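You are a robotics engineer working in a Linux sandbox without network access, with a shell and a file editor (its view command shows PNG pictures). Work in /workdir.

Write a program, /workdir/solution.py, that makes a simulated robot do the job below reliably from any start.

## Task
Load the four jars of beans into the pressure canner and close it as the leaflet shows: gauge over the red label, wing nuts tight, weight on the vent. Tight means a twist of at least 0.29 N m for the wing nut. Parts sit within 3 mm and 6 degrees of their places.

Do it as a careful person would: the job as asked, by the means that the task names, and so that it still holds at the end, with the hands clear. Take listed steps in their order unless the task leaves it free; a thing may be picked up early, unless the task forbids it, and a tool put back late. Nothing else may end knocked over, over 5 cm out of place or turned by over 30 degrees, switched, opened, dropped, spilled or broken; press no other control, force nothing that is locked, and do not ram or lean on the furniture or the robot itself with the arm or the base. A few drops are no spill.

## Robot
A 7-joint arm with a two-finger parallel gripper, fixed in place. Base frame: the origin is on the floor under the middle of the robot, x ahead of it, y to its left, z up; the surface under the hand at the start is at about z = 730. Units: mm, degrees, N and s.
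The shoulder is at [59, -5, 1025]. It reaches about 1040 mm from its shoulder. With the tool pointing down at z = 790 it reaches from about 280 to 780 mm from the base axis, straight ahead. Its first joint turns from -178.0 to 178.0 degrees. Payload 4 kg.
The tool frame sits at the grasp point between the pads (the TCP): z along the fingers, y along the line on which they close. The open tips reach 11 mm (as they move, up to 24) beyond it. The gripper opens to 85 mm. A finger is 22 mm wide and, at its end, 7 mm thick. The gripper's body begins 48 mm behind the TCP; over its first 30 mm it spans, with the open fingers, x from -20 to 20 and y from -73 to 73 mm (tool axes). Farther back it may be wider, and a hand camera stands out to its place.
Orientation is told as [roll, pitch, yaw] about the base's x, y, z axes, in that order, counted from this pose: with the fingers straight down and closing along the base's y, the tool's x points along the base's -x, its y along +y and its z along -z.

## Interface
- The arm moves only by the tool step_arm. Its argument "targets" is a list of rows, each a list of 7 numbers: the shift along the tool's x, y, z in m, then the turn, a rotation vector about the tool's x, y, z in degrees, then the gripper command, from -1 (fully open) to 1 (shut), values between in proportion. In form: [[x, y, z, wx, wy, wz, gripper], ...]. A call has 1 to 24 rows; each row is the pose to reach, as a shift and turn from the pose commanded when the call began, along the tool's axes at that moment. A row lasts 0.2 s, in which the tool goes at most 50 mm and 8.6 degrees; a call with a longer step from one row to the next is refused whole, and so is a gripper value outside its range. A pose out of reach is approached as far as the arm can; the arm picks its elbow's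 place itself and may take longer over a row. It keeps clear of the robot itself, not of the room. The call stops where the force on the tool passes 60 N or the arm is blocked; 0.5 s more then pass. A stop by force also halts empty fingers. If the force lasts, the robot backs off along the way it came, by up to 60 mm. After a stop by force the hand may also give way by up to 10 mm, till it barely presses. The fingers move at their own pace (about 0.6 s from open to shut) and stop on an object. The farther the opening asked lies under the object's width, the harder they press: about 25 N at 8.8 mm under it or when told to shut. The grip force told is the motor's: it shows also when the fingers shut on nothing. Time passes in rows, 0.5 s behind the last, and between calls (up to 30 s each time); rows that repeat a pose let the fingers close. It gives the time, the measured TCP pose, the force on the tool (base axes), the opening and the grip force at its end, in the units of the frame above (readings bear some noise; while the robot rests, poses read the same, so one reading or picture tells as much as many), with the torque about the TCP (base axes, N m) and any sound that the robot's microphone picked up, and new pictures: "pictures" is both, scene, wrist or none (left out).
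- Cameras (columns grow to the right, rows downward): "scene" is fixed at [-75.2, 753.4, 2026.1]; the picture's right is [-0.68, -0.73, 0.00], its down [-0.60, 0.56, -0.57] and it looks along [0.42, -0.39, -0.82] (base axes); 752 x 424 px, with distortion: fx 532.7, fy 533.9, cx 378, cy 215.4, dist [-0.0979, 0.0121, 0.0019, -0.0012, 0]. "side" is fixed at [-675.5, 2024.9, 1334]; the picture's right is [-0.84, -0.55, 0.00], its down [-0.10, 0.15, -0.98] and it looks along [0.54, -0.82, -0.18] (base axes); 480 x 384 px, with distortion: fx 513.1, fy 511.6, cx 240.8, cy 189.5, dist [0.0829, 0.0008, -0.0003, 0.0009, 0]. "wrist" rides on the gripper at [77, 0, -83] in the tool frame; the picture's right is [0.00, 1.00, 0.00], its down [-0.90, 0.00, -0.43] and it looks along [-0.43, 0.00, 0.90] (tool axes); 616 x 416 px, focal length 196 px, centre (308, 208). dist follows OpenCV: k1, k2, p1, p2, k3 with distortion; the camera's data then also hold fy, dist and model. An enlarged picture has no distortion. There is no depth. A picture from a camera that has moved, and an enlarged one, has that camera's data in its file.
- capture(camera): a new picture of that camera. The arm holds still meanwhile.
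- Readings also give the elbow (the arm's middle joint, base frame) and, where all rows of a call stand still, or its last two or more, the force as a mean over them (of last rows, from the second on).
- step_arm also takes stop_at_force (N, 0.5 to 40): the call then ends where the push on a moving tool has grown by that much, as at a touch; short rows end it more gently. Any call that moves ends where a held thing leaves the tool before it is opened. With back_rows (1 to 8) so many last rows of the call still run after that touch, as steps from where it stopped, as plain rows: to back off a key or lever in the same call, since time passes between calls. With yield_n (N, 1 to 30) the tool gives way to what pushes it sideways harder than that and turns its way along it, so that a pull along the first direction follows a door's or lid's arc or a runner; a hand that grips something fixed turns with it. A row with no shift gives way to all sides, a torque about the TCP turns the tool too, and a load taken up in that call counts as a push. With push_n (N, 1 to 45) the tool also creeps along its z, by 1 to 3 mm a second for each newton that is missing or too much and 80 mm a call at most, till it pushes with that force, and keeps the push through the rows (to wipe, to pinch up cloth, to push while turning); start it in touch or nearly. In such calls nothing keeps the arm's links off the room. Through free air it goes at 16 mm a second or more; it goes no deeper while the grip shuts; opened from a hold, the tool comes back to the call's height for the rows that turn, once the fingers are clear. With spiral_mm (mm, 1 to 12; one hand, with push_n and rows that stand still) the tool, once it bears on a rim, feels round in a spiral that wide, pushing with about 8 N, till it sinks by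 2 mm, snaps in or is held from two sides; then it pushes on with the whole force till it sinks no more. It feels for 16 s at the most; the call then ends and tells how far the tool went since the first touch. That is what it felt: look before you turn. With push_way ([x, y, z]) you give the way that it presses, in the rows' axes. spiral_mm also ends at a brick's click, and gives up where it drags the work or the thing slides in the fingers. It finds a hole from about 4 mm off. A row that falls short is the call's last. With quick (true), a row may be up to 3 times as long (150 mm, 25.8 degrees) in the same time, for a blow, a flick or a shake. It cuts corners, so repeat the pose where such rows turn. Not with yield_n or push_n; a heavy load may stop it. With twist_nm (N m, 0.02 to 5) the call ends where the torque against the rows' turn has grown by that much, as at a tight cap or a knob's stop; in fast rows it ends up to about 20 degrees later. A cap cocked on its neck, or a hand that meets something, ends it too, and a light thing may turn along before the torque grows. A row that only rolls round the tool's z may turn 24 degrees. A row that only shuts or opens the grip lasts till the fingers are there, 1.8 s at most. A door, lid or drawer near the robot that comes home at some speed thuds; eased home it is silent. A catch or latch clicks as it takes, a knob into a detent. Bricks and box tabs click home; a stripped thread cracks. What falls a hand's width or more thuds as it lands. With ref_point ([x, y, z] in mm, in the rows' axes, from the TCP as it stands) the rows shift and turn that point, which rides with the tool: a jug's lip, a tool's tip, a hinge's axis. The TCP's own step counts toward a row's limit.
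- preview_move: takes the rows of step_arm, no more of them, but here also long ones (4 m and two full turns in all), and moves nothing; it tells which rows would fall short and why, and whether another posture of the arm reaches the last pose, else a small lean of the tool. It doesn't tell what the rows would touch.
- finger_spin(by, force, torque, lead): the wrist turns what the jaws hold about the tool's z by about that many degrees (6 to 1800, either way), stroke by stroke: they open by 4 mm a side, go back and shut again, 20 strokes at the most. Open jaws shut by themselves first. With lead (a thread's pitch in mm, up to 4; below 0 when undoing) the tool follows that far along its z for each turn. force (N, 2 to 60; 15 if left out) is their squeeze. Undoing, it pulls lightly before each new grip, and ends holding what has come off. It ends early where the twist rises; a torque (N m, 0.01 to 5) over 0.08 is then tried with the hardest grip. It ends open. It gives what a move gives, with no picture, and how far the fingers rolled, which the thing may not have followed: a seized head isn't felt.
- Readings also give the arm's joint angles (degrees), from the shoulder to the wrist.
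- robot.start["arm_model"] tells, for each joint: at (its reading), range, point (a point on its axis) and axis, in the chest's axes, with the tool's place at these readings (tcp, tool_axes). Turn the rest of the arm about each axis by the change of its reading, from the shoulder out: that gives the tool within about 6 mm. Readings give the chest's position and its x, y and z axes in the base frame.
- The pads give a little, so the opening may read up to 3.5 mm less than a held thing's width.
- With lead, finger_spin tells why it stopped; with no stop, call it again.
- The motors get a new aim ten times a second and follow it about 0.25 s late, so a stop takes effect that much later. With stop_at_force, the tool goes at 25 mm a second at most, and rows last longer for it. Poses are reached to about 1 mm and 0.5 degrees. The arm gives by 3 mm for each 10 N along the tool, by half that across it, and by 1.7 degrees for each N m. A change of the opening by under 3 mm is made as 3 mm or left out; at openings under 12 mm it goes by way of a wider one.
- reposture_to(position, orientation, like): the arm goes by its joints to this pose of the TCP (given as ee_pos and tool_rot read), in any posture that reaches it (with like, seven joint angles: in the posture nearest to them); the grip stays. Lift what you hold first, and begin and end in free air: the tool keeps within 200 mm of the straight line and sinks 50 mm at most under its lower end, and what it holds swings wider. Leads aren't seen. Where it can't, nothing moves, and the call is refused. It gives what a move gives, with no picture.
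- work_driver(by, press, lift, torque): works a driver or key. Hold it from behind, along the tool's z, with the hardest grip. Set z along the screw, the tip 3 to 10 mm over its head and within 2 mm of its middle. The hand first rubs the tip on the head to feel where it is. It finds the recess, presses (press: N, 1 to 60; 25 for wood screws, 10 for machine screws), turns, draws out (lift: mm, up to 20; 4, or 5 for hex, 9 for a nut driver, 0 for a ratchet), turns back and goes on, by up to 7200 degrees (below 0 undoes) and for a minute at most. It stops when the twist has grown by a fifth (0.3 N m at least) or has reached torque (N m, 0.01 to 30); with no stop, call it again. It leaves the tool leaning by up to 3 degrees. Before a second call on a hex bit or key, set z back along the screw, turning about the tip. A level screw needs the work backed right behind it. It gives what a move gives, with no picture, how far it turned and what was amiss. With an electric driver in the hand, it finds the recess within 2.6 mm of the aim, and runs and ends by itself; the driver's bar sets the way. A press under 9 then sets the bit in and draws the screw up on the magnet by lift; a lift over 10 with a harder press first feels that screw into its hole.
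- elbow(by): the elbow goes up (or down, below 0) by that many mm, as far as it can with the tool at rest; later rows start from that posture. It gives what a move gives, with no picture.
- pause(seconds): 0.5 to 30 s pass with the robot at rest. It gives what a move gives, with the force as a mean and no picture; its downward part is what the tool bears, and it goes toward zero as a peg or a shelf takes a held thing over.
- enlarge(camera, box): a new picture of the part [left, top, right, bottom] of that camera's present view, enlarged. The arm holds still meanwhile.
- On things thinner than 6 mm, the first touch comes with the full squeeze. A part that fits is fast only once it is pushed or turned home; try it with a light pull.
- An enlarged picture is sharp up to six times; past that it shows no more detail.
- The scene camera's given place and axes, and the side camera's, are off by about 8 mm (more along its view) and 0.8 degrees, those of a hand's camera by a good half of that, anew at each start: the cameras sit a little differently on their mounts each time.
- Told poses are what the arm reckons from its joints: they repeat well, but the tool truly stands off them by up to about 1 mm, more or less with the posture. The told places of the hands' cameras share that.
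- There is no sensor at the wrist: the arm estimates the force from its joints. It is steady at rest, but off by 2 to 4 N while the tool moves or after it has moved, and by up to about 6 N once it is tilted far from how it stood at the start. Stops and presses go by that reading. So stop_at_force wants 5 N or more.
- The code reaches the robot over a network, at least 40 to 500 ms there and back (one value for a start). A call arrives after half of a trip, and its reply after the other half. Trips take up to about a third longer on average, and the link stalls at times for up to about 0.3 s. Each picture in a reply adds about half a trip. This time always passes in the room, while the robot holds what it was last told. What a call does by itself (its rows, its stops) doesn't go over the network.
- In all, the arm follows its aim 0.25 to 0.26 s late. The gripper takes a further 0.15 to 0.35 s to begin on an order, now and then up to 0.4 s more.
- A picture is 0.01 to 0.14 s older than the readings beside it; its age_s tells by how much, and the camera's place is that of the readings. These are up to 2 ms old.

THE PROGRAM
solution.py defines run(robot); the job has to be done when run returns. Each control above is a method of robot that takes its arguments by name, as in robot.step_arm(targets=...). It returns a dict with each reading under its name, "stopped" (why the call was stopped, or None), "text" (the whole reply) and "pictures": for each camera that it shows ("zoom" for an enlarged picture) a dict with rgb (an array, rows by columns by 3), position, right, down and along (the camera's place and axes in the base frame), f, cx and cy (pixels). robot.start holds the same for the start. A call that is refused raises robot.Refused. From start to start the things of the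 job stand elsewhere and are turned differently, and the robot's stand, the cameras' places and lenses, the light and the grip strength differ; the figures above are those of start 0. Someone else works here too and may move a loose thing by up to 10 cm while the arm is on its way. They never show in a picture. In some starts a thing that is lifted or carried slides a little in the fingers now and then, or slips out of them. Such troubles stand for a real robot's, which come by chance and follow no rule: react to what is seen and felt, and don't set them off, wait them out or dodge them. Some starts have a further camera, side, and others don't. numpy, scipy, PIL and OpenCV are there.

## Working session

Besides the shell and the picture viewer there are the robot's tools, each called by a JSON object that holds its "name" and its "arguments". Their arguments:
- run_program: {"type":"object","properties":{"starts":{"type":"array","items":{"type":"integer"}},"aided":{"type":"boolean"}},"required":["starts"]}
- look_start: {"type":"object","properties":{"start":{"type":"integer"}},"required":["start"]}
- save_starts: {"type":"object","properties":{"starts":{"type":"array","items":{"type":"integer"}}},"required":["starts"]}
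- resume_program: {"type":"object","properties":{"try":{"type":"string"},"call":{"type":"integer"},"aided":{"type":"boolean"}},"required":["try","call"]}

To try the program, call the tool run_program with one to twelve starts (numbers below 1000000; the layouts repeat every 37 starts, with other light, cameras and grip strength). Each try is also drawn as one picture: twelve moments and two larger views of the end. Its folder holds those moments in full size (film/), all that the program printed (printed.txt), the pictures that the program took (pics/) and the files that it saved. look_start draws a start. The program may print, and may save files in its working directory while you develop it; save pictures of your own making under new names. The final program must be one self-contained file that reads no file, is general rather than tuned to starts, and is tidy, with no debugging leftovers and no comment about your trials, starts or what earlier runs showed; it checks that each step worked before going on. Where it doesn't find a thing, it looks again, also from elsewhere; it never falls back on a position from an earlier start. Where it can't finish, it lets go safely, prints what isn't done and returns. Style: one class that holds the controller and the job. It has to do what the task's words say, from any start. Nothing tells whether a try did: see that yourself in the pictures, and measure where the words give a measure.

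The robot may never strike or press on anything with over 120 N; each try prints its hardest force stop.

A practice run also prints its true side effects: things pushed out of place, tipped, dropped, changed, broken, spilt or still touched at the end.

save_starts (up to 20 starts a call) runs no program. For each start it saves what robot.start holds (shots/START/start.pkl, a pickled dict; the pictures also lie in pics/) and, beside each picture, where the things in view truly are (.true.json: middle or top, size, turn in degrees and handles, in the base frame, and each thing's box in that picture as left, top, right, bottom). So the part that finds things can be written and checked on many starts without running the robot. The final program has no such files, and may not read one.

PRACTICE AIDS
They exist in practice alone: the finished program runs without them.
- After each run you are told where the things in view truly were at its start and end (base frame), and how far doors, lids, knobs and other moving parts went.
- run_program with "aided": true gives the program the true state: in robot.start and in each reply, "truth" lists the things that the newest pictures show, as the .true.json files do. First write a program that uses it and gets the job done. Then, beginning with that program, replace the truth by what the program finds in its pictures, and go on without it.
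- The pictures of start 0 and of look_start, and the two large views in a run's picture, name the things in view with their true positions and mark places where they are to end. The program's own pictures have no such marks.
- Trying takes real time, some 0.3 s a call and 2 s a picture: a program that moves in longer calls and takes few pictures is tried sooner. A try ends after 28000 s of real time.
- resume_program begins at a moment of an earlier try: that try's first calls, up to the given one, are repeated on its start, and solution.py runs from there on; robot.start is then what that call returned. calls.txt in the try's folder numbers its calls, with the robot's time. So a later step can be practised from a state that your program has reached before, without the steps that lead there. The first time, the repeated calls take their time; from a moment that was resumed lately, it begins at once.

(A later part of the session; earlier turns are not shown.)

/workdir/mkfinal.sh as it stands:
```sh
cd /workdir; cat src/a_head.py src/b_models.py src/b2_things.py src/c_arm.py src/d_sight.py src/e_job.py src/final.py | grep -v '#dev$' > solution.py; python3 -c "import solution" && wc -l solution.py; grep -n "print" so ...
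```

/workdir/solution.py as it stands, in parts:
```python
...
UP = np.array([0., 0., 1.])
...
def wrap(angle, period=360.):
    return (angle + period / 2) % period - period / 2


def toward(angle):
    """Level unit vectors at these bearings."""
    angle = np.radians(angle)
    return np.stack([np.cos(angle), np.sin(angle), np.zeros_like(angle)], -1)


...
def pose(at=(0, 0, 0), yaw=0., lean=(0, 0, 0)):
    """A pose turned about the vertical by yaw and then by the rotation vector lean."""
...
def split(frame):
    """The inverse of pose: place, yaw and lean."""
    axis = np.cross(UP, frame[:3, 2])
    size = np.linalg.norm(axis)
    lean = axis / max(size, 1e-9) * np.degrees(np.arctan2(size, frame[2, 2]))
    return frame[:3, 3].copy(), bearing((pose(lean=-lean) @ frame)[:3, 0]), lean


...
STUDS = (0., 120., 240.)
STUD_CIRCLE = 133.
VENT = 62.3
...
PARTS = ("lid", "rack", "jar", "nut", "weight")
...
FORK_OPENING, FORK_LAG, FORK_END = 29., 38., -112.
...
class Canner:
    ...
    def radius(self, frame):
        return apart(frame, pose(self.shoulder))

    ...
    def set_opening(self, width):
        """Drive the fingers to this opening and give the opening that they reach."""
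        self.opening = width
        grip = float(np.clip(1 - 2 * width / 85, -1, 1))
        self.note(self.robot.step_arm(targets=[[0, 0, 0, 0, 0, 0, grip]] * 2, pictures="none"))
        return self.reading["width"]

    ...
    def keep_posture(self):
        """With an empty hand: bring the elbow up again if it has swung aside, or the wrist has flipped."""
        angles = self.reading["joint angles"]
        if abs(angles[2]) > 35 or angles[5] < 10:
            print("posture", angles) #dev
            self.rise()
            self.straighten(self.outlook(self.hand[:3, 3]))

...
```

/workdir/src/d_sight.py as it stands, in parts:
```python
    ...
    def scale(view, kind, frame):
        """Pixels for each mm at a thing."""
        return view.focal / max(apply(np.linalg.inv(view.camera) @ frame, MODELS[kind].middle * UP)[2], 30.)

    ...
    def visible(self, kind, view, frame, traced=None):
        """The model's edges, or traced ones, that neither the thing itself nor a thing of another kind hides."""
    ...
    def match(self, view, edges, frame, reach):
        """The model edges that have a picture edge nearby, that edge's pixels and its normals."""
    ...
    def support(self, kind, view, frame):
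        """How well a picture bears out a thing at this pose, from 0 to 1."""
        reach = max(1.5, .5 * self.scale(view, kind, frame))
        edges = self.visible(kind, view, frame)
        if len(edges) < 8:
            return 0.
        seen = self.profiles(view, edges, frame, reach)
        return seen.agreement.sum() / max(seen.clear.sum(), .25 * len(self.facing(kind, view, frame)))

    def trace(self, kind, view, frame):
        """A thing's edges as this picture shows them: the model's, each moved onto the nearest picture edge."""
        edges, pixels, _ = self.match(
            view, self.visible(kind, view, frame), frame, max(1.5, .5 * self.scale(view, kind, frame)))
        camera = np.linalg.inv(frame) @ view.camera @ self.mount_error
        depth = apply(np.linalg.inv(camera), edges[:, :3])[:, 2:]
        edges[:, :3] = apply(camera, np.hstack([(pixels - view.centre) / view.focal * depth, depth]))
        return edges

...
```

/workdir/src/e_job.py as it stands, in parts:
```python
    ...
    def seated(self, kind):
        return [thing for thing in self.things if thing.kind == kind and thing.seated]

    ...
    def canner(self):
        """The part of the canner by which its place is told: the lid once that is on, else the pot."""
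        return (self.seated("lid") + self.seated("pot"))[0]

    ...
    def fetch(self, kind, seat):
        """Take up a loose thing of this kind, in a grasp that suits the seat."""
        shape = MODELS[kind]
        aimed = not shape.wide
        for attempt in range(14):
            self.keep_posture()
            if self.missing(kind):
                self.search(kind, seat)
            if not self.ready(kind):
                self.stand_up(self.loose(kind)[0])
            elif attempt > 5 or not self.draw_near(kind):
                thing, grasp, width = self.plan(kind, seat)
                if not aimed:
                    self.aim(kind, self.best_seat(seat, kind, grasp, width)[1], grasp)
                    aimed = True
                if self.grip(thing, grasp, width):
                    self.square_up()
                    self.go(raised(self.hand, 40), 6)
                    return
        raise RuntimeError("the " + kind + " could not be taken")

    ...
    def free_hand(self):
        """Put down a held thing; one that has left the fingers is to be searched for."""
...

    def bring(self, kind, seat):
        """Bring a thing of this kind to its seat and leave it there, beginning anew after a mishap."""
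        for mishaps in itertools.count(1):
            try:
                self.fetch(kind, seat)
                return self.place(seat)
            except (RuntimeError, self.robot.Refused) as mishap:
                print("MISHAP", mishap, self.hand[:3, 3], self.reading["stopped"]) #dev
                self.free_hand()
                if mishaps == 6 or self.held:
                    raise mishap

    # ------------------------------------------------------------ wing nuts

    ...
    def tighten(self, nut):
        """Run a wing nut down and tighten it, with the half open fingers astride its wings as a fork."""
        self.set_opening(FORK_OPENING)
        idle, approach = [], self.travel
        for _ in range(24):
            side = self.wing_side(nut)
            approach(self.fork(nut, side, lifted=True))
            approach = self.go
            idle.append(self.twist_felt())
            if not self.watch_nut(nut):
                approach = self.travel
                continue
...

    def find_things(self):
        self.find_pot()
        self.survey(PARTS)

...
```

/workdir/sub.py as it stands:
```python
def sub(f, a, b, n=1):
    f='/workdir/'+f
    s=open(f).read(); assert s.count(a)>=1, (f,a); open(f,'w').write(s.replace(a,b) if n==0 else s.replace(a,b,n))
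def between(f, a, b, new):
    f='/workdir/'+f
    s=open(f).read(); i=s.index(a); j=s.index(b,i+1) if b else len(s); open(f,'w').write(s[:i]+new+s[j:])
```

```bash
cd /workdir; python3 - <<'E'
from sub import *
f='src/e_job.py'
between(f,"    def bring(self, kind, seat):","    # ------------------------------------------------------------ wing nuts",'''    def bring(self, kind, seat):
        """Bring a thing of this kind to its seat and leave it there."""
        self.fetch(kind, seat)
        return self.place(seat)

''')
sub(f,'''        self.set_opening(FORK_OPENING)
''','''        self.keep_posture()
        self.set_opening(FORK_OPENING)
''')
between(f,"    def find_things(self):",None,'''    def persist(self, action, *arguments):
        """Carry out an action; after a mishap, free the hand and begin it anew."""
        for mishaps in itertools.count(1):
            try:
                return action(*arguments)
            except (RuntimeError, self.robot.Refused) as mishap:
                print("MISHAP", mishap, self.hand[:3, 3], self.reading["stopped"]) #dev
                self.free_hand()
                if mishaps == 6 or self.held:
                    raise mishap

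    def find_things(self):
        self.persist(self.find_pot)
        self.persist(self.survey, PARTS)

    def load_rack(self):
        self.persist(self.bring, "rack", pose(6 * UP, 45.))

    def load_jars(self):
        """Stand the jars in the rack's rings, the farthest first."""
        place, yaw, _ = split(np.linalg.inv(self.canner().frame) @ self.seated("rack")[0].frame)
        rack = pose([*place[:2] / 2, 14], 45 + wrap(yaw - 45, 90) / 2)
        rings = [rack @ pose(60 * toward(at), at) for at in (0., 90., 180., 270.)]
        for ring_seat in sorted(rings, key=lambda seat: -self.radius(self.canner().frame @ seat)):
            self.persist(self.bring, "jar", ring_seat)

    def put_lid_on(self):
        self.persist(self.bring, "lid", pose(138 * UP))

    def fasten_nuts(self):
        for at in STUDS:
            nut = self.persist(self.bring, "nut", pose(STUD_CIRCLE * toward(at) + 23 * UP))
            self.persist(self.tighten, nut)

    def put_weight_on(self):
        self.persist(self.bring, "weight", pose([VENT, 0, 35]))

    def work(self):
        """Do the steps in the leaflet's order and leave the hand clear; tell what is not done."""
        steps = [("finding the parts", self.find_things), ("rack in the pot", self.load_rack),
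                 ("jars in the rack", self.load_jars), ("lid on, gauge over the label", self.put_lid_on),
                 ("wing nuts tight", self.fasten_nuts), ("weight on the vent", self.put_weight_on)]
        try:
            while steps:
                steps[0][1]()
                del steps[0]
        except Exception as trouble:
            import traceback; print(traceback.format_exc()) #dev
            print("Not done: " + "; ".join(name for name, _ in steps) + ". Cause: " + str(trouble))
        with contextlib.suppress(RuntimeError, self.robot.Refused):
            self.free_hand()
        return not steps #dev
''')
f='src/d_sight.py'
sub(f,'''        edges, pixels, _ = self.match(
            view, self.visible(kind, view, frame), frame, max(1.5, .5 * self.scale(view, kind, frame)))
''','''        edges = self.visible(kind, view, frame)
        if len(edges) < 8:
            return edges
        edges, pixels, _ = self.match(view, edges, frame, max(1.5, .5 * self.scale(view, kind, frame)))
''')
E
sh mkfinal.sh; awk 'length>120{print FILENAME": "FNR": "length}' solution.py; python3 -m pyflakes solution.py 2>&1 | head; sed -n '/def watch_held/,/def put_down/p;/def free_hand/,/# ---/p' solution.py
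```

```text
1599 solution.py
1593:            print("Not done: " + "; ".join(name for name, _ in steps) + ". Cause: " + str(trouble))
solution.py: 271: 126
solution.py: 298: 126
python3.13: No module named pyflakes
    def watch_held(self):
        """Measure anew how the held thing sits in the hand, where it may slide, swing and turn; tell if it could."""
        thing, shape = self.held, MODELS[self.held.kind]
        view = self.close_up(thing.kind, thing.frame)
        before, taken = (view.hand @ np.linalg.inv(grasp) for grasp in (self.grasp, thing.first_grasp))
        pads, play = view.hand @ pose(-shape.grip[1] * UP), 1 if shape.post else 3
        edges = self.visible(thing.kind, view, before, thing.edges)

        def fitted(start):
            frame = self.fit(thing.kind, [view], start, (play, play / 3, play, 1.5, 4, 4 * bool(shape.turns)), pads,
                             spread=1 + play, edges=edges)
            return self.likeness(view, edges, frame), frame

        unmoved = self.likeness(view, edges, before)
        likeness, after = fitted(before)
        for swing, turn, drop in itertools.product((0, -8, 8, -16, 16, -24, 24), (0, -8, 8), range(11)):
            if max(unmoved, likeness) < .55 and (shape.turns or not turn):
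                start = pads @ pose(yaw=turn, lean=(0, swing, 0)) @ np.linalg.inv(pads) @ taken
                other = fitted(raised(start, -play * drop))
                if other[0] > likeness:
                    likeness, after = best_first([other, fitted(other[1])])[0]
        if likeness > max(unmoved + .1, SURE_HELD):
            thing.frame, self.grasp = after, np.linalg.inv(after) @ view.hand
        return max(unmoved, likeness) > SURE_HELD

    def put_down(self):
    def free_hand(self):
        """Put down a held thing; one that has left the fingers is to be searched for."""
        if self.holding():
            with contextlib.suppress(RuntimeError):
                self.put_down()
        if self.held and not self.holding():
            self.forget(self.held)
            self.held = None
        self.rise()

    # -------------------------------------------------------------- placing
```

```bash
cd /workdir; cat mkfinal.sh; awk 'length>120{print FILENAME": "FNR": "$0}' solution.py src/*.py; wc -l solution.py src/*.py
```

```text
cd /workdir; cat src/a_head.py src/b_models.py src/b2_things.py src/c_arm.py src/d_sight.py src/e_job.py src/final.py | grep -v '#dev$' > solution.py; python3 -c "import solution" && wc -l solution.py; grep -n "print" solution.py
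solution.py: 271:     facts = {"tint": ((-.15, -.15), (.15, .15)), "count": 1, "seat_turns": 15, "fittings": [], "mass": .1, "farthest": np.inf,
solution.py: 298:                  holds=holds(19.6, 180, 90), grip=(58, 5), fittings=fittings, mass=.9, farthest=738, seat_turns=360, guide=23)
src/b2_things.py: 40:     facts = {"tint": ((-.15, -.15), (.15, .15)), "count": 1, "seat_turns": 15, "fittings": [], "mass": .1, "farthest": np.inf,
src/b2_things.py: 67:                  holds=holds(19.6, 180, 90), grip=(58, 5), fittings=fittings, mass=.9, farthest=738, seat_turns=360, guide=23)
src/dev_collect.py: 4: KIND = {'canner pot': 'pot', 'canner lid': 'lid', 'jar rack': 'rack', 'bean jar': 'jar', 'wing nut': 'nut', 'vent weight': 'weight'}
src/dev_collect.py: 15:         v = super().snap(point, radius) if point is not None else self.make_view(rep['pictures']['wrist'], self.reading['width'])
src/dev_collect.py: 46:         h, d, rad = dict(lid=(30, 290, 170), rack=(40, 300, 140), jar=(80, 220, 80), nut=(15, 250, 60), weight=(25, 250, 60))[k]
src/dev_hand.py: 7:     for at,yaw in (([480,-100,1050],0),([480,-100,1030],0),([480,-100,1050],90),([480,-100,1050],-90),([400,300,1050],0),([400,300,1050],140),([400,300,1050],-90),([650,100,1000],0)):
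src/dev_hand.py: 11:         print(yaw,(np.linalg.inv(h)@v.camera)[:3,3],gap(h,v.hand)[1],*gap(v.camera,w.camera),(np.linalg.inv(c.hand)@c.told_camera(r['pictures']['wrist']))[:3,3])
src/dev_run.py: 4: KIND = {'canner pot': 'pot', 'canner lid': 'lid', 'jar rack': 'rack', 'bean jar': 'jar', 'wing nut': 'nut', 'vent weight': 'weight'}
src/dev_run.py: 14:             if name in ('capture', 'enlarge'): self.pics += 1; self.truth = [t for t in r.get('truth', []) if t['name'] in KIND]
src/dev_run.py: 30:         self.log.append(dict(tag=' '.join(n for n in names if n not in ('make_view', 'snap', 'work', 'run', '<module>')), opening=opening, truth=self.robot.truth, clock=self.reading['clock'], call=self.robot.n, pic=self.robot.pics,
src/dev_run.py: 31:                              mount_error=self.mount_error.tolist(), white=self.white.tolist(), wood=self.wood.tolist(), table=self.table, mount=self.mount.tolist(), offsets=np.array(self.offsets[-9:]).tolist(),
src/dev_run.py: 32:                              things=[dict(kind=t.kind, frame=t.frame.tolist(), seated=t.seated, held=t is self.held) for t in self.things]))
src/dev_run.py: 36:         if reply['stopped'] and 'force on the tool changed' not in reply['stopped'] and 'torque grew' not in reply['stopped']: print('  STOP', reply['clock'], reply['stopped'])
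src/dev_tmp.py: 4: KIND = {'canner pot': 'pot', 'canner lid': 'lid', 'jar rack': 'rack', 'bean jar': 'jar', 'wing nut': 'nut', 'vent weight': 'weight'}
src/dev_tmp.py: 14:             if name in ('capture', 'enlarge'): self.pics += 1; self.truth = [t for t in r.get('truth', []) if t['name'] in KIND]
src/dev_tmp.py: 30:         self.log.append(dict(tag=' '.join(n for n in names if n not in ('make_view', 'snap', 'work', 'run', '<module>')), opening=opening, truth=self.robot.truth, clock=self.reading['clock'], call=self.robot.n, pic=self.robot.pics,
src/dev_tmp.py: 31:                              mount_error=self.mount_error.tolist(), white=self.white.tolist(), wood=self.wood.tolist(), table=self.table, mount=self.mount.tolist(), offsets=np.array(self.offsets[-9:]).tolist(),
src/dev_tmp.py: 32:                              things=[dict(kind=t.kind, frame=t.frame.tolist(), seated=t.seated, held=t is self.held) for t in self.things]))
src/dev_tmp.py: 36:         if reply['stopped'] and 'force on the tool changed' not in reply['stopped'] and 'torque grew' not in reply['stopped']: print('  STOP', reply['clock'], reply['stopped'])
src/dev_tmp.py: 53: STATE = json.loads('{"tag": "close_up watch_nut tighten fasten_nuts", "opening": 29.3, "truth": [], "clock": 1788.1, "call": 806, "pic": 227, "mount_error": [[0.9999804583203681, -0.004095039474943968, 0.004723730420458643, 2.077008407715213], [0.004103370839862241, 0.9999900404369813, -0.0017553844579511607, -1.401780638086814], [-0.0047164950055188235, 0.0017747333724531333, 0.9999873024175455, -3.6268642926495773], [0.0, 0.0, 0.0, 1.0]], "white": [-0.01995091051198239, -0.024692612590372143], "wood": [0.3353355855130995, 0.36953309888210173], "table": 729.8099419826121, "mount": [[-0.00026349572943501964, -0.9017620822149616, -0.4322326661062734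, 77.0], [-0.9999996688060121, 0.0005704458125846939, -0.0005804993033975499, 0.0], [0.000770037574998772, 0.4322323699943256, -0.901761933866817, 83.0], [0.0, 0.0, 0.0, 1.0]], "offsets": [[-1.2303040427908627, -0.3209898861599143, -1.5870498683353844], [-1.3763368836332575, -0.6162244166976478, -1.6560452452151821], [-1.1991325789446705, -0.3350707981370462, -1.24281448361603], [-0.9924699468451195, -0.289350920505008, -1.7078045986588677], [-0.9661645407133506, -0.2910269680265003, -1.516844140023295], [-0.9736710356943377, -0.11337666655273893, -1.3699964633013906], [-1.240656732156367, -0.1301944371246293, -1.4441313568385112], [-1.1286699334427794, -0.39128994400374495, -1.2372360875364166], [-1.2462866194684352, -0.4267208730597005, -1.1155336824738242]], "things": [{"kind": "pot", "frame": [[0.9998770511337449, 0.01568064463237132, 0.0, 557.0435595384491], [-0.015680644632371322, 0.9998770511337446, 0.0, 64.0370166284956], [0.0, 0.0, 1.0, 729.8099419826121], [0.0, 0.0, 0.0, 1.0]], "seated": true, "held": false}, {"kind": "rack", "frame": [[0.6944338767723488, 0.7195565236942308, 0.0, 557.3842180985677], [-0.7195565236942307, 0.6944338767723487, 0.0, 63.652802273874784], [0.0, 0.0, 1.0, 735.8099419826121], [0.0, 0.0, 0.0, 1.0]], "seated": true, "held": false}, {"kind": "jar", "frame": [[0.9998696043861455, 0.016148505339289635, 0.0, 600.252066916223], [-0.016148505339289635, 0.9998696043861455, 0.0, 105.37127963696032], [0.0, 0.0, 1.0, 743.8099419826121], [0.0, 0.0, 0.0, 1.0]], "seated": true, "held": false}, {"kind": "jar", "frame": [[0.23961415964008137, 0.9708681962552784, 0.0, 599.9802067346378], [-0.9708681962552782, 0.23961415964008131, 0.0, 20.618135434221443], [0.0, 0.0, 1.0, 743.8099419826121], [0.0, 0.0, 0.0, 1.0]], "seated": true, "held": false}, {"kind":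 "lid", "frame": [[0.9998267072171096, 0.018616002132351393, 0.0, 557.2108590391385], [-0.018616002132351397, 0.9998267072171099, 0.0, 64.14270000199879], [0.0, 0.0, 1.0, 867.8099419826121], [0.0, 0.0, 0.0, 1.0]], "seated": true, "held": false}, {"kind": "nut", "frame": [[0.8562662978736861, 0.5165346330360547, 0.0, 690.6920997494533], [-0.5165346330360547, 0.8562662978736861, 0.0, 60.92212633230167], [0.0, 0.0, 1.0, 882.8099419826121], [0.0, 0.0, 0.0, 1.0]], "seated": true, "held": false}, {"kind": "nut", "frame": [[0.16328989840851266, 0.9865781312586133, 0.0, 489.1262420313421], [-0.9865781312586133, 0.16328989840851266, 0.0, -51.60722824399061], [0.0, 0.0, 1.0, 882.8099419826121], [0.0, 0.0, 0.0, 1.0]], "seated": true, "held": false}, {"kind": "nut", "frame": [[0.99556196460308, -0.09410831331851417, 0.0, 492.04029390262167], [0.09410831331851417, 0.99556196460308, 0.0, 178.02811242164427], [0.0, 0.0, 1.0, 882.8099419826121], [0.0, 0.0, 0.0, 1.0]], "seated": true, "held": false}, {"kind": "weight", "frame": [[0.998540171783783, 0.05401412161660289, 0.0, 374.5170261184763], [-0.05401412161660289, 0.9985401717837831, 0.0, -273.10885781565145], [0.0, 0.0, 1.0, 729.8099419826121], [0.0, 0.0, 0.0, 1.0]], "seated": false, "held": false}, {"kind": "jar", "frame": [[-0.9998987298962388, -0.014231301833938672, 0.0, 515.372160306455], [0.014231301833938661, -0.9998987298962386, 0.0, 106.7753945963275], [0.0, 0.0, 1.0, 743.8099419826121], [0.0, 0.0, 0.0, 1.0]], "seated": true, "held": false}, {"kind": "jar", "frame": [[-0.5144049849591379, 0.8575473814601671, 0.0, 514.5501710495591], [-0.857547381460167, -0.5144049849591379, 0.0, 23.057018933103564], [0.0, 0.0, 1.0, 743.8099419826121], [0.0, 0.0, 0.0, 1.0]], "seated": true, "held": false}]}')
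src/dev_tmp.py: 55:     c = Dev.__new__(Dev); c.log = []; c.robot = Spy(robot); c.reading = {}; c.held = None; c.grasp = EYE; c.last_lost = None; c.offsets = STATE.get("offsets", [[.65,.6,-.7]])
src/dev_tmp.py: 63:     c.things = [SimpleNamespace(kind=t['kind'], frame=np.array(t['frame']), seated=t['seated'], home=np.array(t["frame"]), missed=[], width=c.reading['width']) for t in S['things']]
src/dev_tmp.py: 73:     def say(): print(round(wrap(split(c.hand)[1] - c.azimuth(nut.frame))), c.hand[:3, 3], c.reading['ft_force'], c.reading['ft_torque'], c.reading['width'], c.reading['finger_force'], c.reading['stopped'])
src/e_job.py: 163:             if found: print("  lying", kind, span, np.array([a for a, _ in found[:3]]) * 100, self.versus(kind, found[0][1])) #dev
src/e_job.py: 271:         print("plan", kind, round(least, 1), round(split(best[1])[1]), split(best[1])[2], best[0].frame[:3, 3], self.reading["joint angles"]) #dev
src/e_job.py: 293:         print("  measure", kind, round(self.support(kind, view, found), 2), *gap(frame, found), self.versus(kind, found)) #dev
src/e_job.py: 330:         print("  hold", thing.kind, round(self.support(thing.kind, view, frame), 2), *gap(thing.frame, frame), self.versus(thing.kind, frame)) #dev
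src/e_job.py: 416:         print("TURN", thing.kind, round(least, 1), best[1], upright(best[2]), *split(thing.frame @ best[0]), *split(best[2] @ best[0])) #dev
src/e_job.py: 477:         print("held", thing.kind, round(max(unmoved, likeness), 2), "was", round(unmoved, 2), n, *gap(pads, after @ np.linalg.inv(before) @ pads), self.versus(thing.kind, after if likeness > max(unmoved + .1, SURE_HELD) else before)) #dev
src/e_job.py: 582:             print("seat", thing.kind, attempt, *gap(self.canner().frame @ target, thing.frame), self.reading["ft_force"]) #dev
src/e_job.py: 652:         print("stroke", 0, round(self.support("nut", view, frame), 2), *gap(nut.frame, frame), round(gap(self.canner().frame, frame)[0][2], 1), np.linalg.norm(split(self.hand)[2]).round(1), self.versus("nut", frame)) #dev
  1599 solution.py
    83 src/a_head.py
   140 src/b2_things.py
   148 src/b_models.py
   253 src/c_arm.py
   235 src/d_sight.py
    51 src/dev_collect.py
    11 src/dev_hand.py
    51 src/dev_run.py
    80 src/dev_tmp.py
   767 src/e_job.py
     4 src/final.py
  3422 total
```

```bash
cd /workdir; sed -n 1,420p solution.py
```

```text
"""Load four jars into the pressure canner and close it as the leaflet shows.

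Poses are 4x4 matrices in mm. A thing's frame sits at the middle of its underside. The hand's
frame sits at the TCP, with z back along the fingers and x toward the hand camera.
"""
import contextlib
import functools
import itertools
from types import SimpleNamespace

import cv2
import numpy as np
from scipy.spatial.transform import Rotation

UP = np.array([0., 0., 1.])
EYE = np.eye(4)
UPPER_ARM, FOREARM, HAND_LENGTH = 420.8, 314.4, 309.5
MAX_REACH, MAX_BEND, MAX_MOMENT = 726., 112., 3600.
CAMERA_PLACE = (77., 0., 83.)
TABLE_HEIGHT = 730.


def wrap(angle, period=360.):
    return (angle + period / 2) % period - period / 2


def toward(angle):
    """Level unit vectors at these bearings."""
    angle = np.radians(angle)
    return np.stack([np.cos(angle), np.sin(angle), np.zeros_like(angle)], -1)


def bearing(vector):
    return np.degrees(np.arctan2(vector[..., 1], vector[..., 0]))


def pose(at=(0, 0, 0), yaw=0., lean=(0, 0, 0)):
    """A pose turned about the vertical by yaw and then by the rotation vector lean."""
    frame = np.eye(4)
    frame[:3, :3] = (cv2.Rodrigues(np.radians(np.array(lean, float)))[0]
                     @ cv2.Rodrigues(np.radians(yaw) * UP)[0])
    frame[:3, 3] = at
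    return frame


def split(frame):
    """The inverse of pose: place, yaw and lean."""
    axis = np.cross(UP, frame[:3, 2])
    size = np.linalg.norm(axis)
    lean = axis / max(size, 1e-9) * np.degrees(np.arctan2(size, frame[2, 2]))
    return frame[:3, 3].copy(), bearing((pose(lean=-lean) @ frame)[:3, 0]), lean


def gap(first, second):
    """The shift and the rotation vector from one pose to another, along the first one's axes."""
    step = np.linalg.inv(first) @ second
    return step[:3, 3], Rotation.from_matrix(step[:3, :3]).as_rotvec(degrees=True)


def alike(first, second, shift, turn):
    return bool(np.all(np.linalg.norm(gap(first, second), axis=1) <= [shift, turn]))


def raised(frame, height):
    return pose(height * UP) @ frame


def apply(frame, points):
    return np.asarray(points) @ frame[:3, :3].T + frame[:3, 3]


def upright(frame):
    return frame[2, 2] > .5


def best_first(scored):
    return sorted(scored, key=lambda pair: -pair[0])


def apart(first, second):
    """The level distance between two poses."""
    return np.hypot(*(first[:2, 3] - second[:2, 3]))


def solid(bottom, top, radius=0., out=0., at=0., length=0., width=0., wall=np.inf):
    """An upright prism, out from the axis at the bearing at: a box with round corners, or a tube."""
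    return SimpleNamespace(frame=pose(out * toward(at), at), bottom=bottom, top=top, radius=radius,
                           half=np.array([length, width]) / 2, wall=wall)


def clearance(solids, points, from_above=False):
    """How far points lie outside of all these solids; from above, what they overhang counts as inside."""
    least = np.inf
    for part in solids:
        local = (points - part.frame[:3, 3]) @ part.frame[:3, :3]
        beside = np.abs(local[..., :2]) - part.half
        beside = (np.linalg.norm(np.maximum(beside, 0), axis=-1)
                  + np.minimum(beside.max(-1), 0) - part.radius)
        sides = [beside, -beside - part.wall, local[..., 2] - part.top, part.bottom - local[..., 2]]
        least = np.minimum(least, np.max(sides[:3] if from_above else sides, axis=0))
    return least


def squeeze(room):
    """The cost of passing something with only so much room."""
    return .25 * max(0, 12 - room) ** 2 + 20 * max(0, 2 - room)


def edge_rows(places, first, second, soft=False):
    """Edge points. Each row holds a place, the normals of the two faces that meet there, and
    whether the edge is soft, which is to say that it shows only as part of the outline."""
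    places, first, second = np.broadcast_arrays(places, first, second)
    return np.hstack([places, first, second, np.full((len(places), 1), soft)])


def put(frame, edges):
    """Edge points carried into a frame."""
    turn = frame[:3, :3].T
    return np.hstack([apply(frame, edges[:, :3]), edges[:, 3:6] @ turn, edges[:, 6:9] @ turn, edges[:, 9:]])


def circle(radius, height, count):
    return radius * toward((np.arange(count) + .5) * 360 / count) + height * UP


def ring(radius, height, count, middle=(0, 0, 0)):
    """Edge points of a level circle."""
    return edge_rows(middle + circle(radius, height, count), circle(1, 0, count), UP)


def level_grid(span, cell):
    steps = np.arange(-(span // cell), span // cell + 1) * cell
    return np.array([(x, y, 0) for x in steps for y in steps])


def thinned(points, count):
    return points[::len(points) // count + 1]


def stations(start, end, spacing):
    """Points spread along a line."""
    count = max(1, int(np.linalg.norm(np.subtract(end, start)) / spacing))
    return np.linspace(start, end, 2 * count + 1)[1::2]


def outline(part, height, spacing):
    """Edge points around a box."""
    corners = np.array([(1, -1, 0), (1, 1, 0), (-1, 1, 0), (-1, -1, 0)]) * [*part.half, 0] + height * UP
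    return put(part.frame, np.vstack([
        edge_rows(stations(corners[side], corners[(side + 1) % 4], spacing), toward(90. * side), UP)
        for side in range(4)]))


def contour(profile):
    """The corners of a line of (x, z) pairs that runs anticlockwise, and the normals of its stretches."""
    corners = np.insert(np.array(profile, float), 1, 0, axis=1)
    normals = np.cross(np.diff(corners, axis=0), [0, 1, 0])
    return corners, -normals / np.linalg.norm(normals, axis=1)[:, None]


def lathe(profile, spacing, count=36):
    """Soft edge points of a round body with this profile of (radius, height) pairs, from the bottom up."""
    corners, normals = contour(profile)
    left, right = (apply(pose(yaw=side * 180 / count), normals) for side in (1, -1))
    edges = [edge_rows(corners[1:-1], normals[:-1], normals[1:], True)]
    edges += [edge_rows(stations(start, end, spacing), *faces, True)
              for start, end, *faces in zip(corners, corners[1:], left, right)
              if np.linalg.norm(end - start) > spacing]
    return np.vstack([put(pose(yaw=yaw), np.vstack(edges)) for yaw in np.arange(count) * 360 / count])


def slab(profile, thickness, spacing):
    """Soft edge points of an upright plate with this profile of (x, z) pairs."""
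    corners, normals = contour(profile)
    half = np.array([0, thickness / 2, 0])
    edges = [edge_rows(stations(corner - .8 * half, corner + .8 * half, spacing / 2), *faces, True)
             for corner, *faces in zip(corners[1:], normals, normals[1:])]
    edges += [edge_rows(stations(start, end, spacing) + side, normal, side, True)
              for start, end, normal in zip(corners, corners[1:], normals) for side in (half, -half)]
    return np.vstack(edges)


@functools.lru_cache
def hand_blocks(opening):
    """Point lattices that fill the parts of the hand. The first seven show in its own camera."""
    half = opening / 2
    tip = -finger_tip(opening)
    knuckle = max(half + 31, 64)
    finger = [((-11, 11, half, half + 7.5, tip), (-11, 11, half, half + 13, tip + 36)),
              ((-12, 12, half, half + 10, tip + 33), (-14, 14, half, half + 31, tip + 48)),
              ((-14, 14, half, half + 31, tip + 48), (-20, 20, 5, knuckle, 62))]
    blocks = [np.multiply(block, [1, 1, side, side, 1]) for block in finger for side in (1, -1)]
    blocks += [((-25, 25, -35, 35, 50), (-30, 38, -45, 45, 85)),
               ((-20, 20, -64, 64, 62), (-20, 20, -66, 66, 96)),
               ((-34, 34, -34, 34, 100), (-36, 36, -36, 36, 230)),
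               ((-45, 45, -45, 45, 250), (-55, 55, -55, 55, 360)),
               ((-53, -33, -18, 18, 84), (-53, -33, -18, 18, 122)),
               ((62, 96, -15, 15, 81), (40, 96, -15, 15, 120)),
               ((30, 73, -46, 46, 139), (30, 73, -46, 46, 166))]
    lattices = []
    for low, high in blocks:
        lattices.append(np.array([(x, y, z) for back, front, left, right, z in np.linspace(low, high, 4)
                                  for x in np.linspace(back, front, 3) for y in np.linspace(left, right, 4)]))
    return lattices


def finger_tip(opening):
    """How far the finger tips reach beyond the TCP."""
    return np.sqrt(57.15 ** 2 - (opening / 2 - 4.9) ** 2) - 32


def edge_tensor(shades):
    """Per pixel: the colour gradient at twice its angle (two parts) and its energy."""
    across, down = (cv2.Sobel(shades, cv2.CV_32F, dx, 1 - dx, scale=1 / 8) for dx in (1, 0))
    return np.dstack([(across ** 2 - down ** 2).sum(2), (2 * across * down).sum(2),
                      (across ** 2 + down ** 2).sum(2)])


def tint(rgb):
    """The log ratios red/green and green/blue."""
    return -np.diff(np.log(rgb + 5.))


def among(values, low, high):
    return ((values > low) & (values < high)).all(-1)


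def sample(image, pixels, way=cv2.INTER_LINEAR):
    """An image's values at a table of pixel places."""
    return cv2.remap(image, pixels.astype(np.float32), None, way, borderMode=cv2.BORDER_REPLICATE)


STUDS = (0., 120., 240.)
STUD_CIRCLE = 133.
VENT = 62.3


def holds(width, step, first=0, cost=0.):
    return [SimpleNamespace(yaw=yaw % 360, width=width, cost=cost) for yaw in range(first, first + 360, step)]


def fallen(height, rests, tinted, sure, *grips):
    """How a thing lies when it has fallen over.

    height: that of its middle. rests: the pairs of tilt and turn about its axis at which it comes to rest.
    tinted: from where along its axis it has its tint. sure: the likeness from which a sighting counts.
    grips: for each way of taking it, the hand's yaw from the axis, the place along that, and the width.
    """
    return SimpleNamespace(height=height, rests=rests, tinted=tinted, sure=sure, holds=[
        SimpleNamespace(yaw=yaw + flip, along=along, width=width) for yaw, along, width in grips for flip in (0, 180)])


def model(solids, edges, **facts):
    """A kind of thing.

    solids, edges: its shape. circles: (radius, height) of the round edges by which it is spotted,
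    in steps of cell mm. turns: the turn after which it looks the same, 0 if it is round.
    middle, extent: the height and radius of the space that a close picture of it shows.
    face, tint: points on top, and the range of the log ratios red/green and green/blue there.
    count: how many there are. seat_turns: the step between the turns at which it fits its seat.
    grip: the height at which the pads bear, and how far the TCP is behind that place.
    holds: the ways that the hand may face, each with the width between the pads and a cost.
    fittings: solids of its own that the hand has to keep clear of.
    mass: in kg. farthest: the level distance from the shoulder up to which the arm lifts it well.
    guide: how far over its seat it meets what guides it there. post: what it is put onto.
    fallen: how it lies when it has fallen over.
    play: whether its seat leaves it room to stand off. fixed: whether it is a detail of the canner.
    """
    edges = np.vstack(edges)
    bare = (edges[:, 9] > 0) | (clearance(solids, edges[:, :3] + .8 * (edges[:, 3:6] + edges[:, 6:9])) > 0)
    facts = {"tint": ((-.15, -.15), (.15, .15)), "count": 1, "seat_turns": 15, "fittings": [], "mass": .1, "farthest": np.inf,
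             "post": None, "fallen": None, "play": False, "fixed": False, **facts}
    return SimpleNamespace(solids=solids, edges=edges[bare], top=max(part.top for part in solids),
                           wide=facts["extent"] > 100, **facts)


def pot_model():
    """The first stud lies along x, the red label opposite it."""
    lugs = [solid(130, 143.6, out=129, at=at, length=34.5, width=26.2) for at in STUDS]
    studs = [solid(143, 167, 4, STUD_CIRCLE, at) for at in STUDS]
    handles = [solid(94, 106, out=124, at=at, length=28, width=56) for at in (90, 270)]
    edges = [ring(112, 144, 100), ring(104, 144, 100)]
    edges += [outline(lug, lug.top, 3) for lug in lugs] + [outline(handle, handle.top, 4) for handle in handles]
    return model([solid(0, 144, 112, wall=8), *lugs, *studs, *handles], edges, circles=[(112, 144), (104, 144)],
                 cell=3., turns=360, middle=140, extent=175, face=circle(108, 144, 40))


def lid_model():
    """The vent lies along x, the gauge opposite it."""
    bar = solid(52, 64.3, length=18, width=96)
    bosses = [solid(6, 14.3, 13.7, STUD_CIRCLE, at) for at in STUDS]
    necks = [solid(6, 14, out=120, at=at, length=24, width=23) for at in STUDS]
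    fittings = [solid(14, 26, 70), solid(20, 54.6, 5, VENT), solid(33, 77, out=68, at=180, length=24, width=44)]
    edges = [ring(111.5, 14, 90), ring(100, 14.4, 48), outline(bar, bar.top, 4)]
    edges += [ring(*size, 20, boss.frame[:3, 3]) for boss in bosses for size in ((13.85, 14.2), (4.7, 15))]
    return model([solid(0, 14, 111.5), bar, *bosses, *necks, *fittings], edges, circles=[(111.5, 14), (100, 14.4)],
                 cell=3., turns=360, middle=20, extent=175, face=circle(106, 14, 40),
                 holds=holds(19.6, 180, 90), grip=(58, 5), fittings=fittings, mass=.9, farthest=738, seat_turns=360, guide=23)


def rack_model():
    """One of its four rings lies along x."""
    dots = [apply(pose(yaw=45.), [13.83 * x, 13.83 * y, 0]) for x in range(-6, 7) for y in range(-6, 7)]
    edges = [ring(100.2, 7, 120)] + [ring(2.8, 7, 4, dot) for dot in dots if 20 < np.hypot(*dot[:2]) < 88]
    return model([solid(0, 7, 100), solid(0, 100, 4), solid(100, 122, 11)], edges, circles=[(100, 7)],
                 cell=3., turns=90, middle=20, extent=130, face=circle(95, 7, 40),
                 holds=holds(21.6, 15), grip=(111, 7), mass=.25, farthest=835, seat_turns=90, guide=138, play=True)


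def jar_model():
    edges = [lathe([(0, 0), (25.6, 0), (29.2, 3.6), (29.2, 80)], 5), ring(29.2, 77.4, 48), ring(27.2, 89.3, 48),
             ring(27.2, 103.5, 48), ring(21.4, 103.3, 24)]
    return model([solid(2, 82, 28.8), solid(82, 103.2, 26.9)], edges,
                 circles=[(27.3, 103.5)], cell=1.5, turns=0, middle=95, extent=55, face=circle(14, 103, 20),
                 tint=((0, .42), (.32, .9)), count=4, holds=holds(57.2, 15), grip=(88, 8), mass=.4, guide=31, play=True,
                 fallen=fallen(28.6, [(90, 90)], 91, .2, (0, 64, 57.2)))


def nut_model():
    """Its wings lie along x."""
    wings = [solid(bottom, top, out=out, at=at, length=length, width=6) for at in (0, 180)
             for bottom, top, out, length in ((6, 18.5, 15, 8), (10, 21, 20.5, 5))]
    wing = slab([(11.7, 4.9), (19, 4.9), (23.6, 10.3), (23.7, 23.2), (7.5, 17.2)], 7.45, 2)
    hub = lathe([(0, 0), (11.8, 0), (11.8, 17.4), (0, 17.4)], 3)
    return model([solid(0, 17.3, 11.4), *wings], [hub, ring(4.25, 18, 20), wing, put(pose(yaw=180.), wing)],
                 circles=[(11.7, 17), (4.25, 18)], cell=1.2, turns=180, middle=15, extent=45, face=circle(8, 18, 20),
                 count=3, grip=(9.5, 17.5), guide=6, post="stud",
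                 fallen=fallen(12., [(90, 70), (90, 110), (143.5, 90)], None, .42, (0, 16, 47.), (90, 9, 18.5)),
                 holds=holds(24., 180) + holds(24., 180, 20, 2.) + holds(24., 180, -20, 2.) + holds(47.5, 180, 90, 8.))


def weight_model():
    body = lathe([(0, 0), (16, 0), (16, 25), (15.45, 26.4), (14.1, 27), (10.9, 27), (10.9, 37.4), (10.15, 39.15),
                  (8.4, 39.9), (0, 39.9)], 3)
    return model([solid(0, 25, 15.5), solid(25, 38, 10.5)], [body, ring(10.9, 27.2, 24), ring(15.85, 25.4, 24)],
                 circles=[(16, 24), (11, 38)], cell=1.2, turns=0, middle=25, extent=45, face=circle(6, 40, 20),
                 tint=((.25, -.2), (1.6, .25)), holds=holds(31.2, 15), grip=(15, 16), guide=19.6, post="vent",
                 fallen=fallen(15.8, [(90, 90)], 29, .25, (0, 17, 31.2), (90, 20, 40.)))


def ear_model():
    """An ear of the lid, with the stud that stands through it. Heights count from the lid's underside."""
    return model([solid(7, 14, 13.5, wall=8.2), solid(0, 28, 4)], [ring(13.85, 14.2, 40), ring(4.7, 15, 20)],
                 circles=[(13.85, 14.2), (4.7, 15)], cell=.8, turns=0, middle=20, extent=24, fixed=True)


def stud_model():
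    return model([solid(0, 27.5, 3.6)], [ring(3, 29, 20), lathe([(3.95, 16), (3.95, 28), (3, 29)], 1.5)],
                 middle=22, extent=20, fixed=True)


def vent_model():
    flats = [put(pose(yaw=yaw), edge_rows(stations((7, -3.5, 32), (7, 3.5, 32), 1.7), toward(0.), UP))
             for yaw in np.arange(30., 360, 60)]
    return model([solid(0, 52.5, 3.6)], [ring(2.5, 54.6, 16), ring(4, 53, 24), lathe([(4, 33), (4, 53)], 2), *flats],
                 middle=45, extent=20, fixed=True)


MODELS = dict(pot=pot_model(), lid=lid_model(), rack=rack_model(), jar=jar_model(), nut=nut_model(),
              weight=weight_model(), ear=ear_model(), stud=stud_model(), vent=vent_model())
PARTS = ("lid", "rack", "jar", "nut", "weight")
LABEL = np.array([112.5 * toward(at) + height * UP for at in np.arange(166., 195, 4) for height in (55, 70, 85)])
FAINT_EDGE = 1e-3
SURE, SURE_LYING, SURE_HELD = .5, .3, .35
GAPE = 18.
FORK_OPENING, FORK_LAG, FORK_END = 29., 38., -112.
BOSS_TOP, PITCH = 15., 1.25
SEARCH = ((0, 0), (-.8, 0), (.8, 0), (0, .8), (0, -.8), (0, 0), (-1.5, 0), (1.5, 0), (-1, 1), (-1, -1),
          (0, 0), (1, 1), (1, -1))
ON_TABLE = (30., 30., 0., 0., 0., 10.)


class Canner:
    """The arm's controller, its sight and the job."""

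    def __init__(self, robot):
        self.robot = robot
        self.reading = {}
        self.things = []
        self.held, self.grasp = None, EYE
        self.last_lost = None
        self.offsets = []
        self.note(robot.start)
        self.opening = self.reading["width"]
        chest = np.array(self.reading["chest position"])
        self.shoulder = chest + np.array([*robot.start["arm_model"]["point"][0][:2], 0.])
        self.mount = np.linalg.inv(self.hand) @ self.told_camera(robot.start["pictures"]["wrist"])
        self.mount[:3, 3] = CAMERA_PLACE
        self.mount_error = EYE
        self.table = TABLE_HEIGHT
        self.white = self.wood = np.zeros(2)

    # ------------------------------------------------------------------ arm

    def note(self, reply):
        """Keep the readings of a reply; tell whether the call ran to its end."""
        self.reading.update(reply)
        self.hand = pose(self.reading["ee_pos"] + np.median(self.offsets[-9:] or [np.zeros(3)], 0), 180.)
        self.hand[:3, :3] = Rotation.from_euler(
            "xyz", self.reading["tool_rot"], degrees=True).as_matrix() @ self.hand[:3, :3]
        if self.held:
            self.held.frame = self.hand @ np.linalg.inv(self.grasp)
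        return not reply["stopped"]

    def azimuth(self, frame):
        return bearing(frame[..., :3, 3] - self.shoulder)

    def radius(self, frame):
        return apart(frame, pose(self.shoulder))

    def posture(self, hand):
        """Reach, wrist bend and wrist twist of the arm at these hand poses, with the elbow up."""
        wrist = hand[..., :3, 3] + HAND_LENGTH * hand[..., :3, 2] - self.shoulder
        reach = np.linalg.norm(wrist, axis=-1)
        fold = (FOREARM ** 2 + reach ** 2 - UPPER_ARM ** 2) / (2 * FOREARM * reach)
        slope = (np.arcsin(wrist[..., 2] / reach) - np.arccos(np.clip(fold, -1, 1)))[..., None]
        forearm = toward(bearing(wrist)) * np.cos(slope) + UP * np.sin(slope)
        forearm = np.einsum("...i,...ij->...j", forearm, hand[..., :3, :3])
        return reach, np.degrees(np.arccos(np.clip(-forearm[..., 2], -1, 1))), -bearing(forearm)
```

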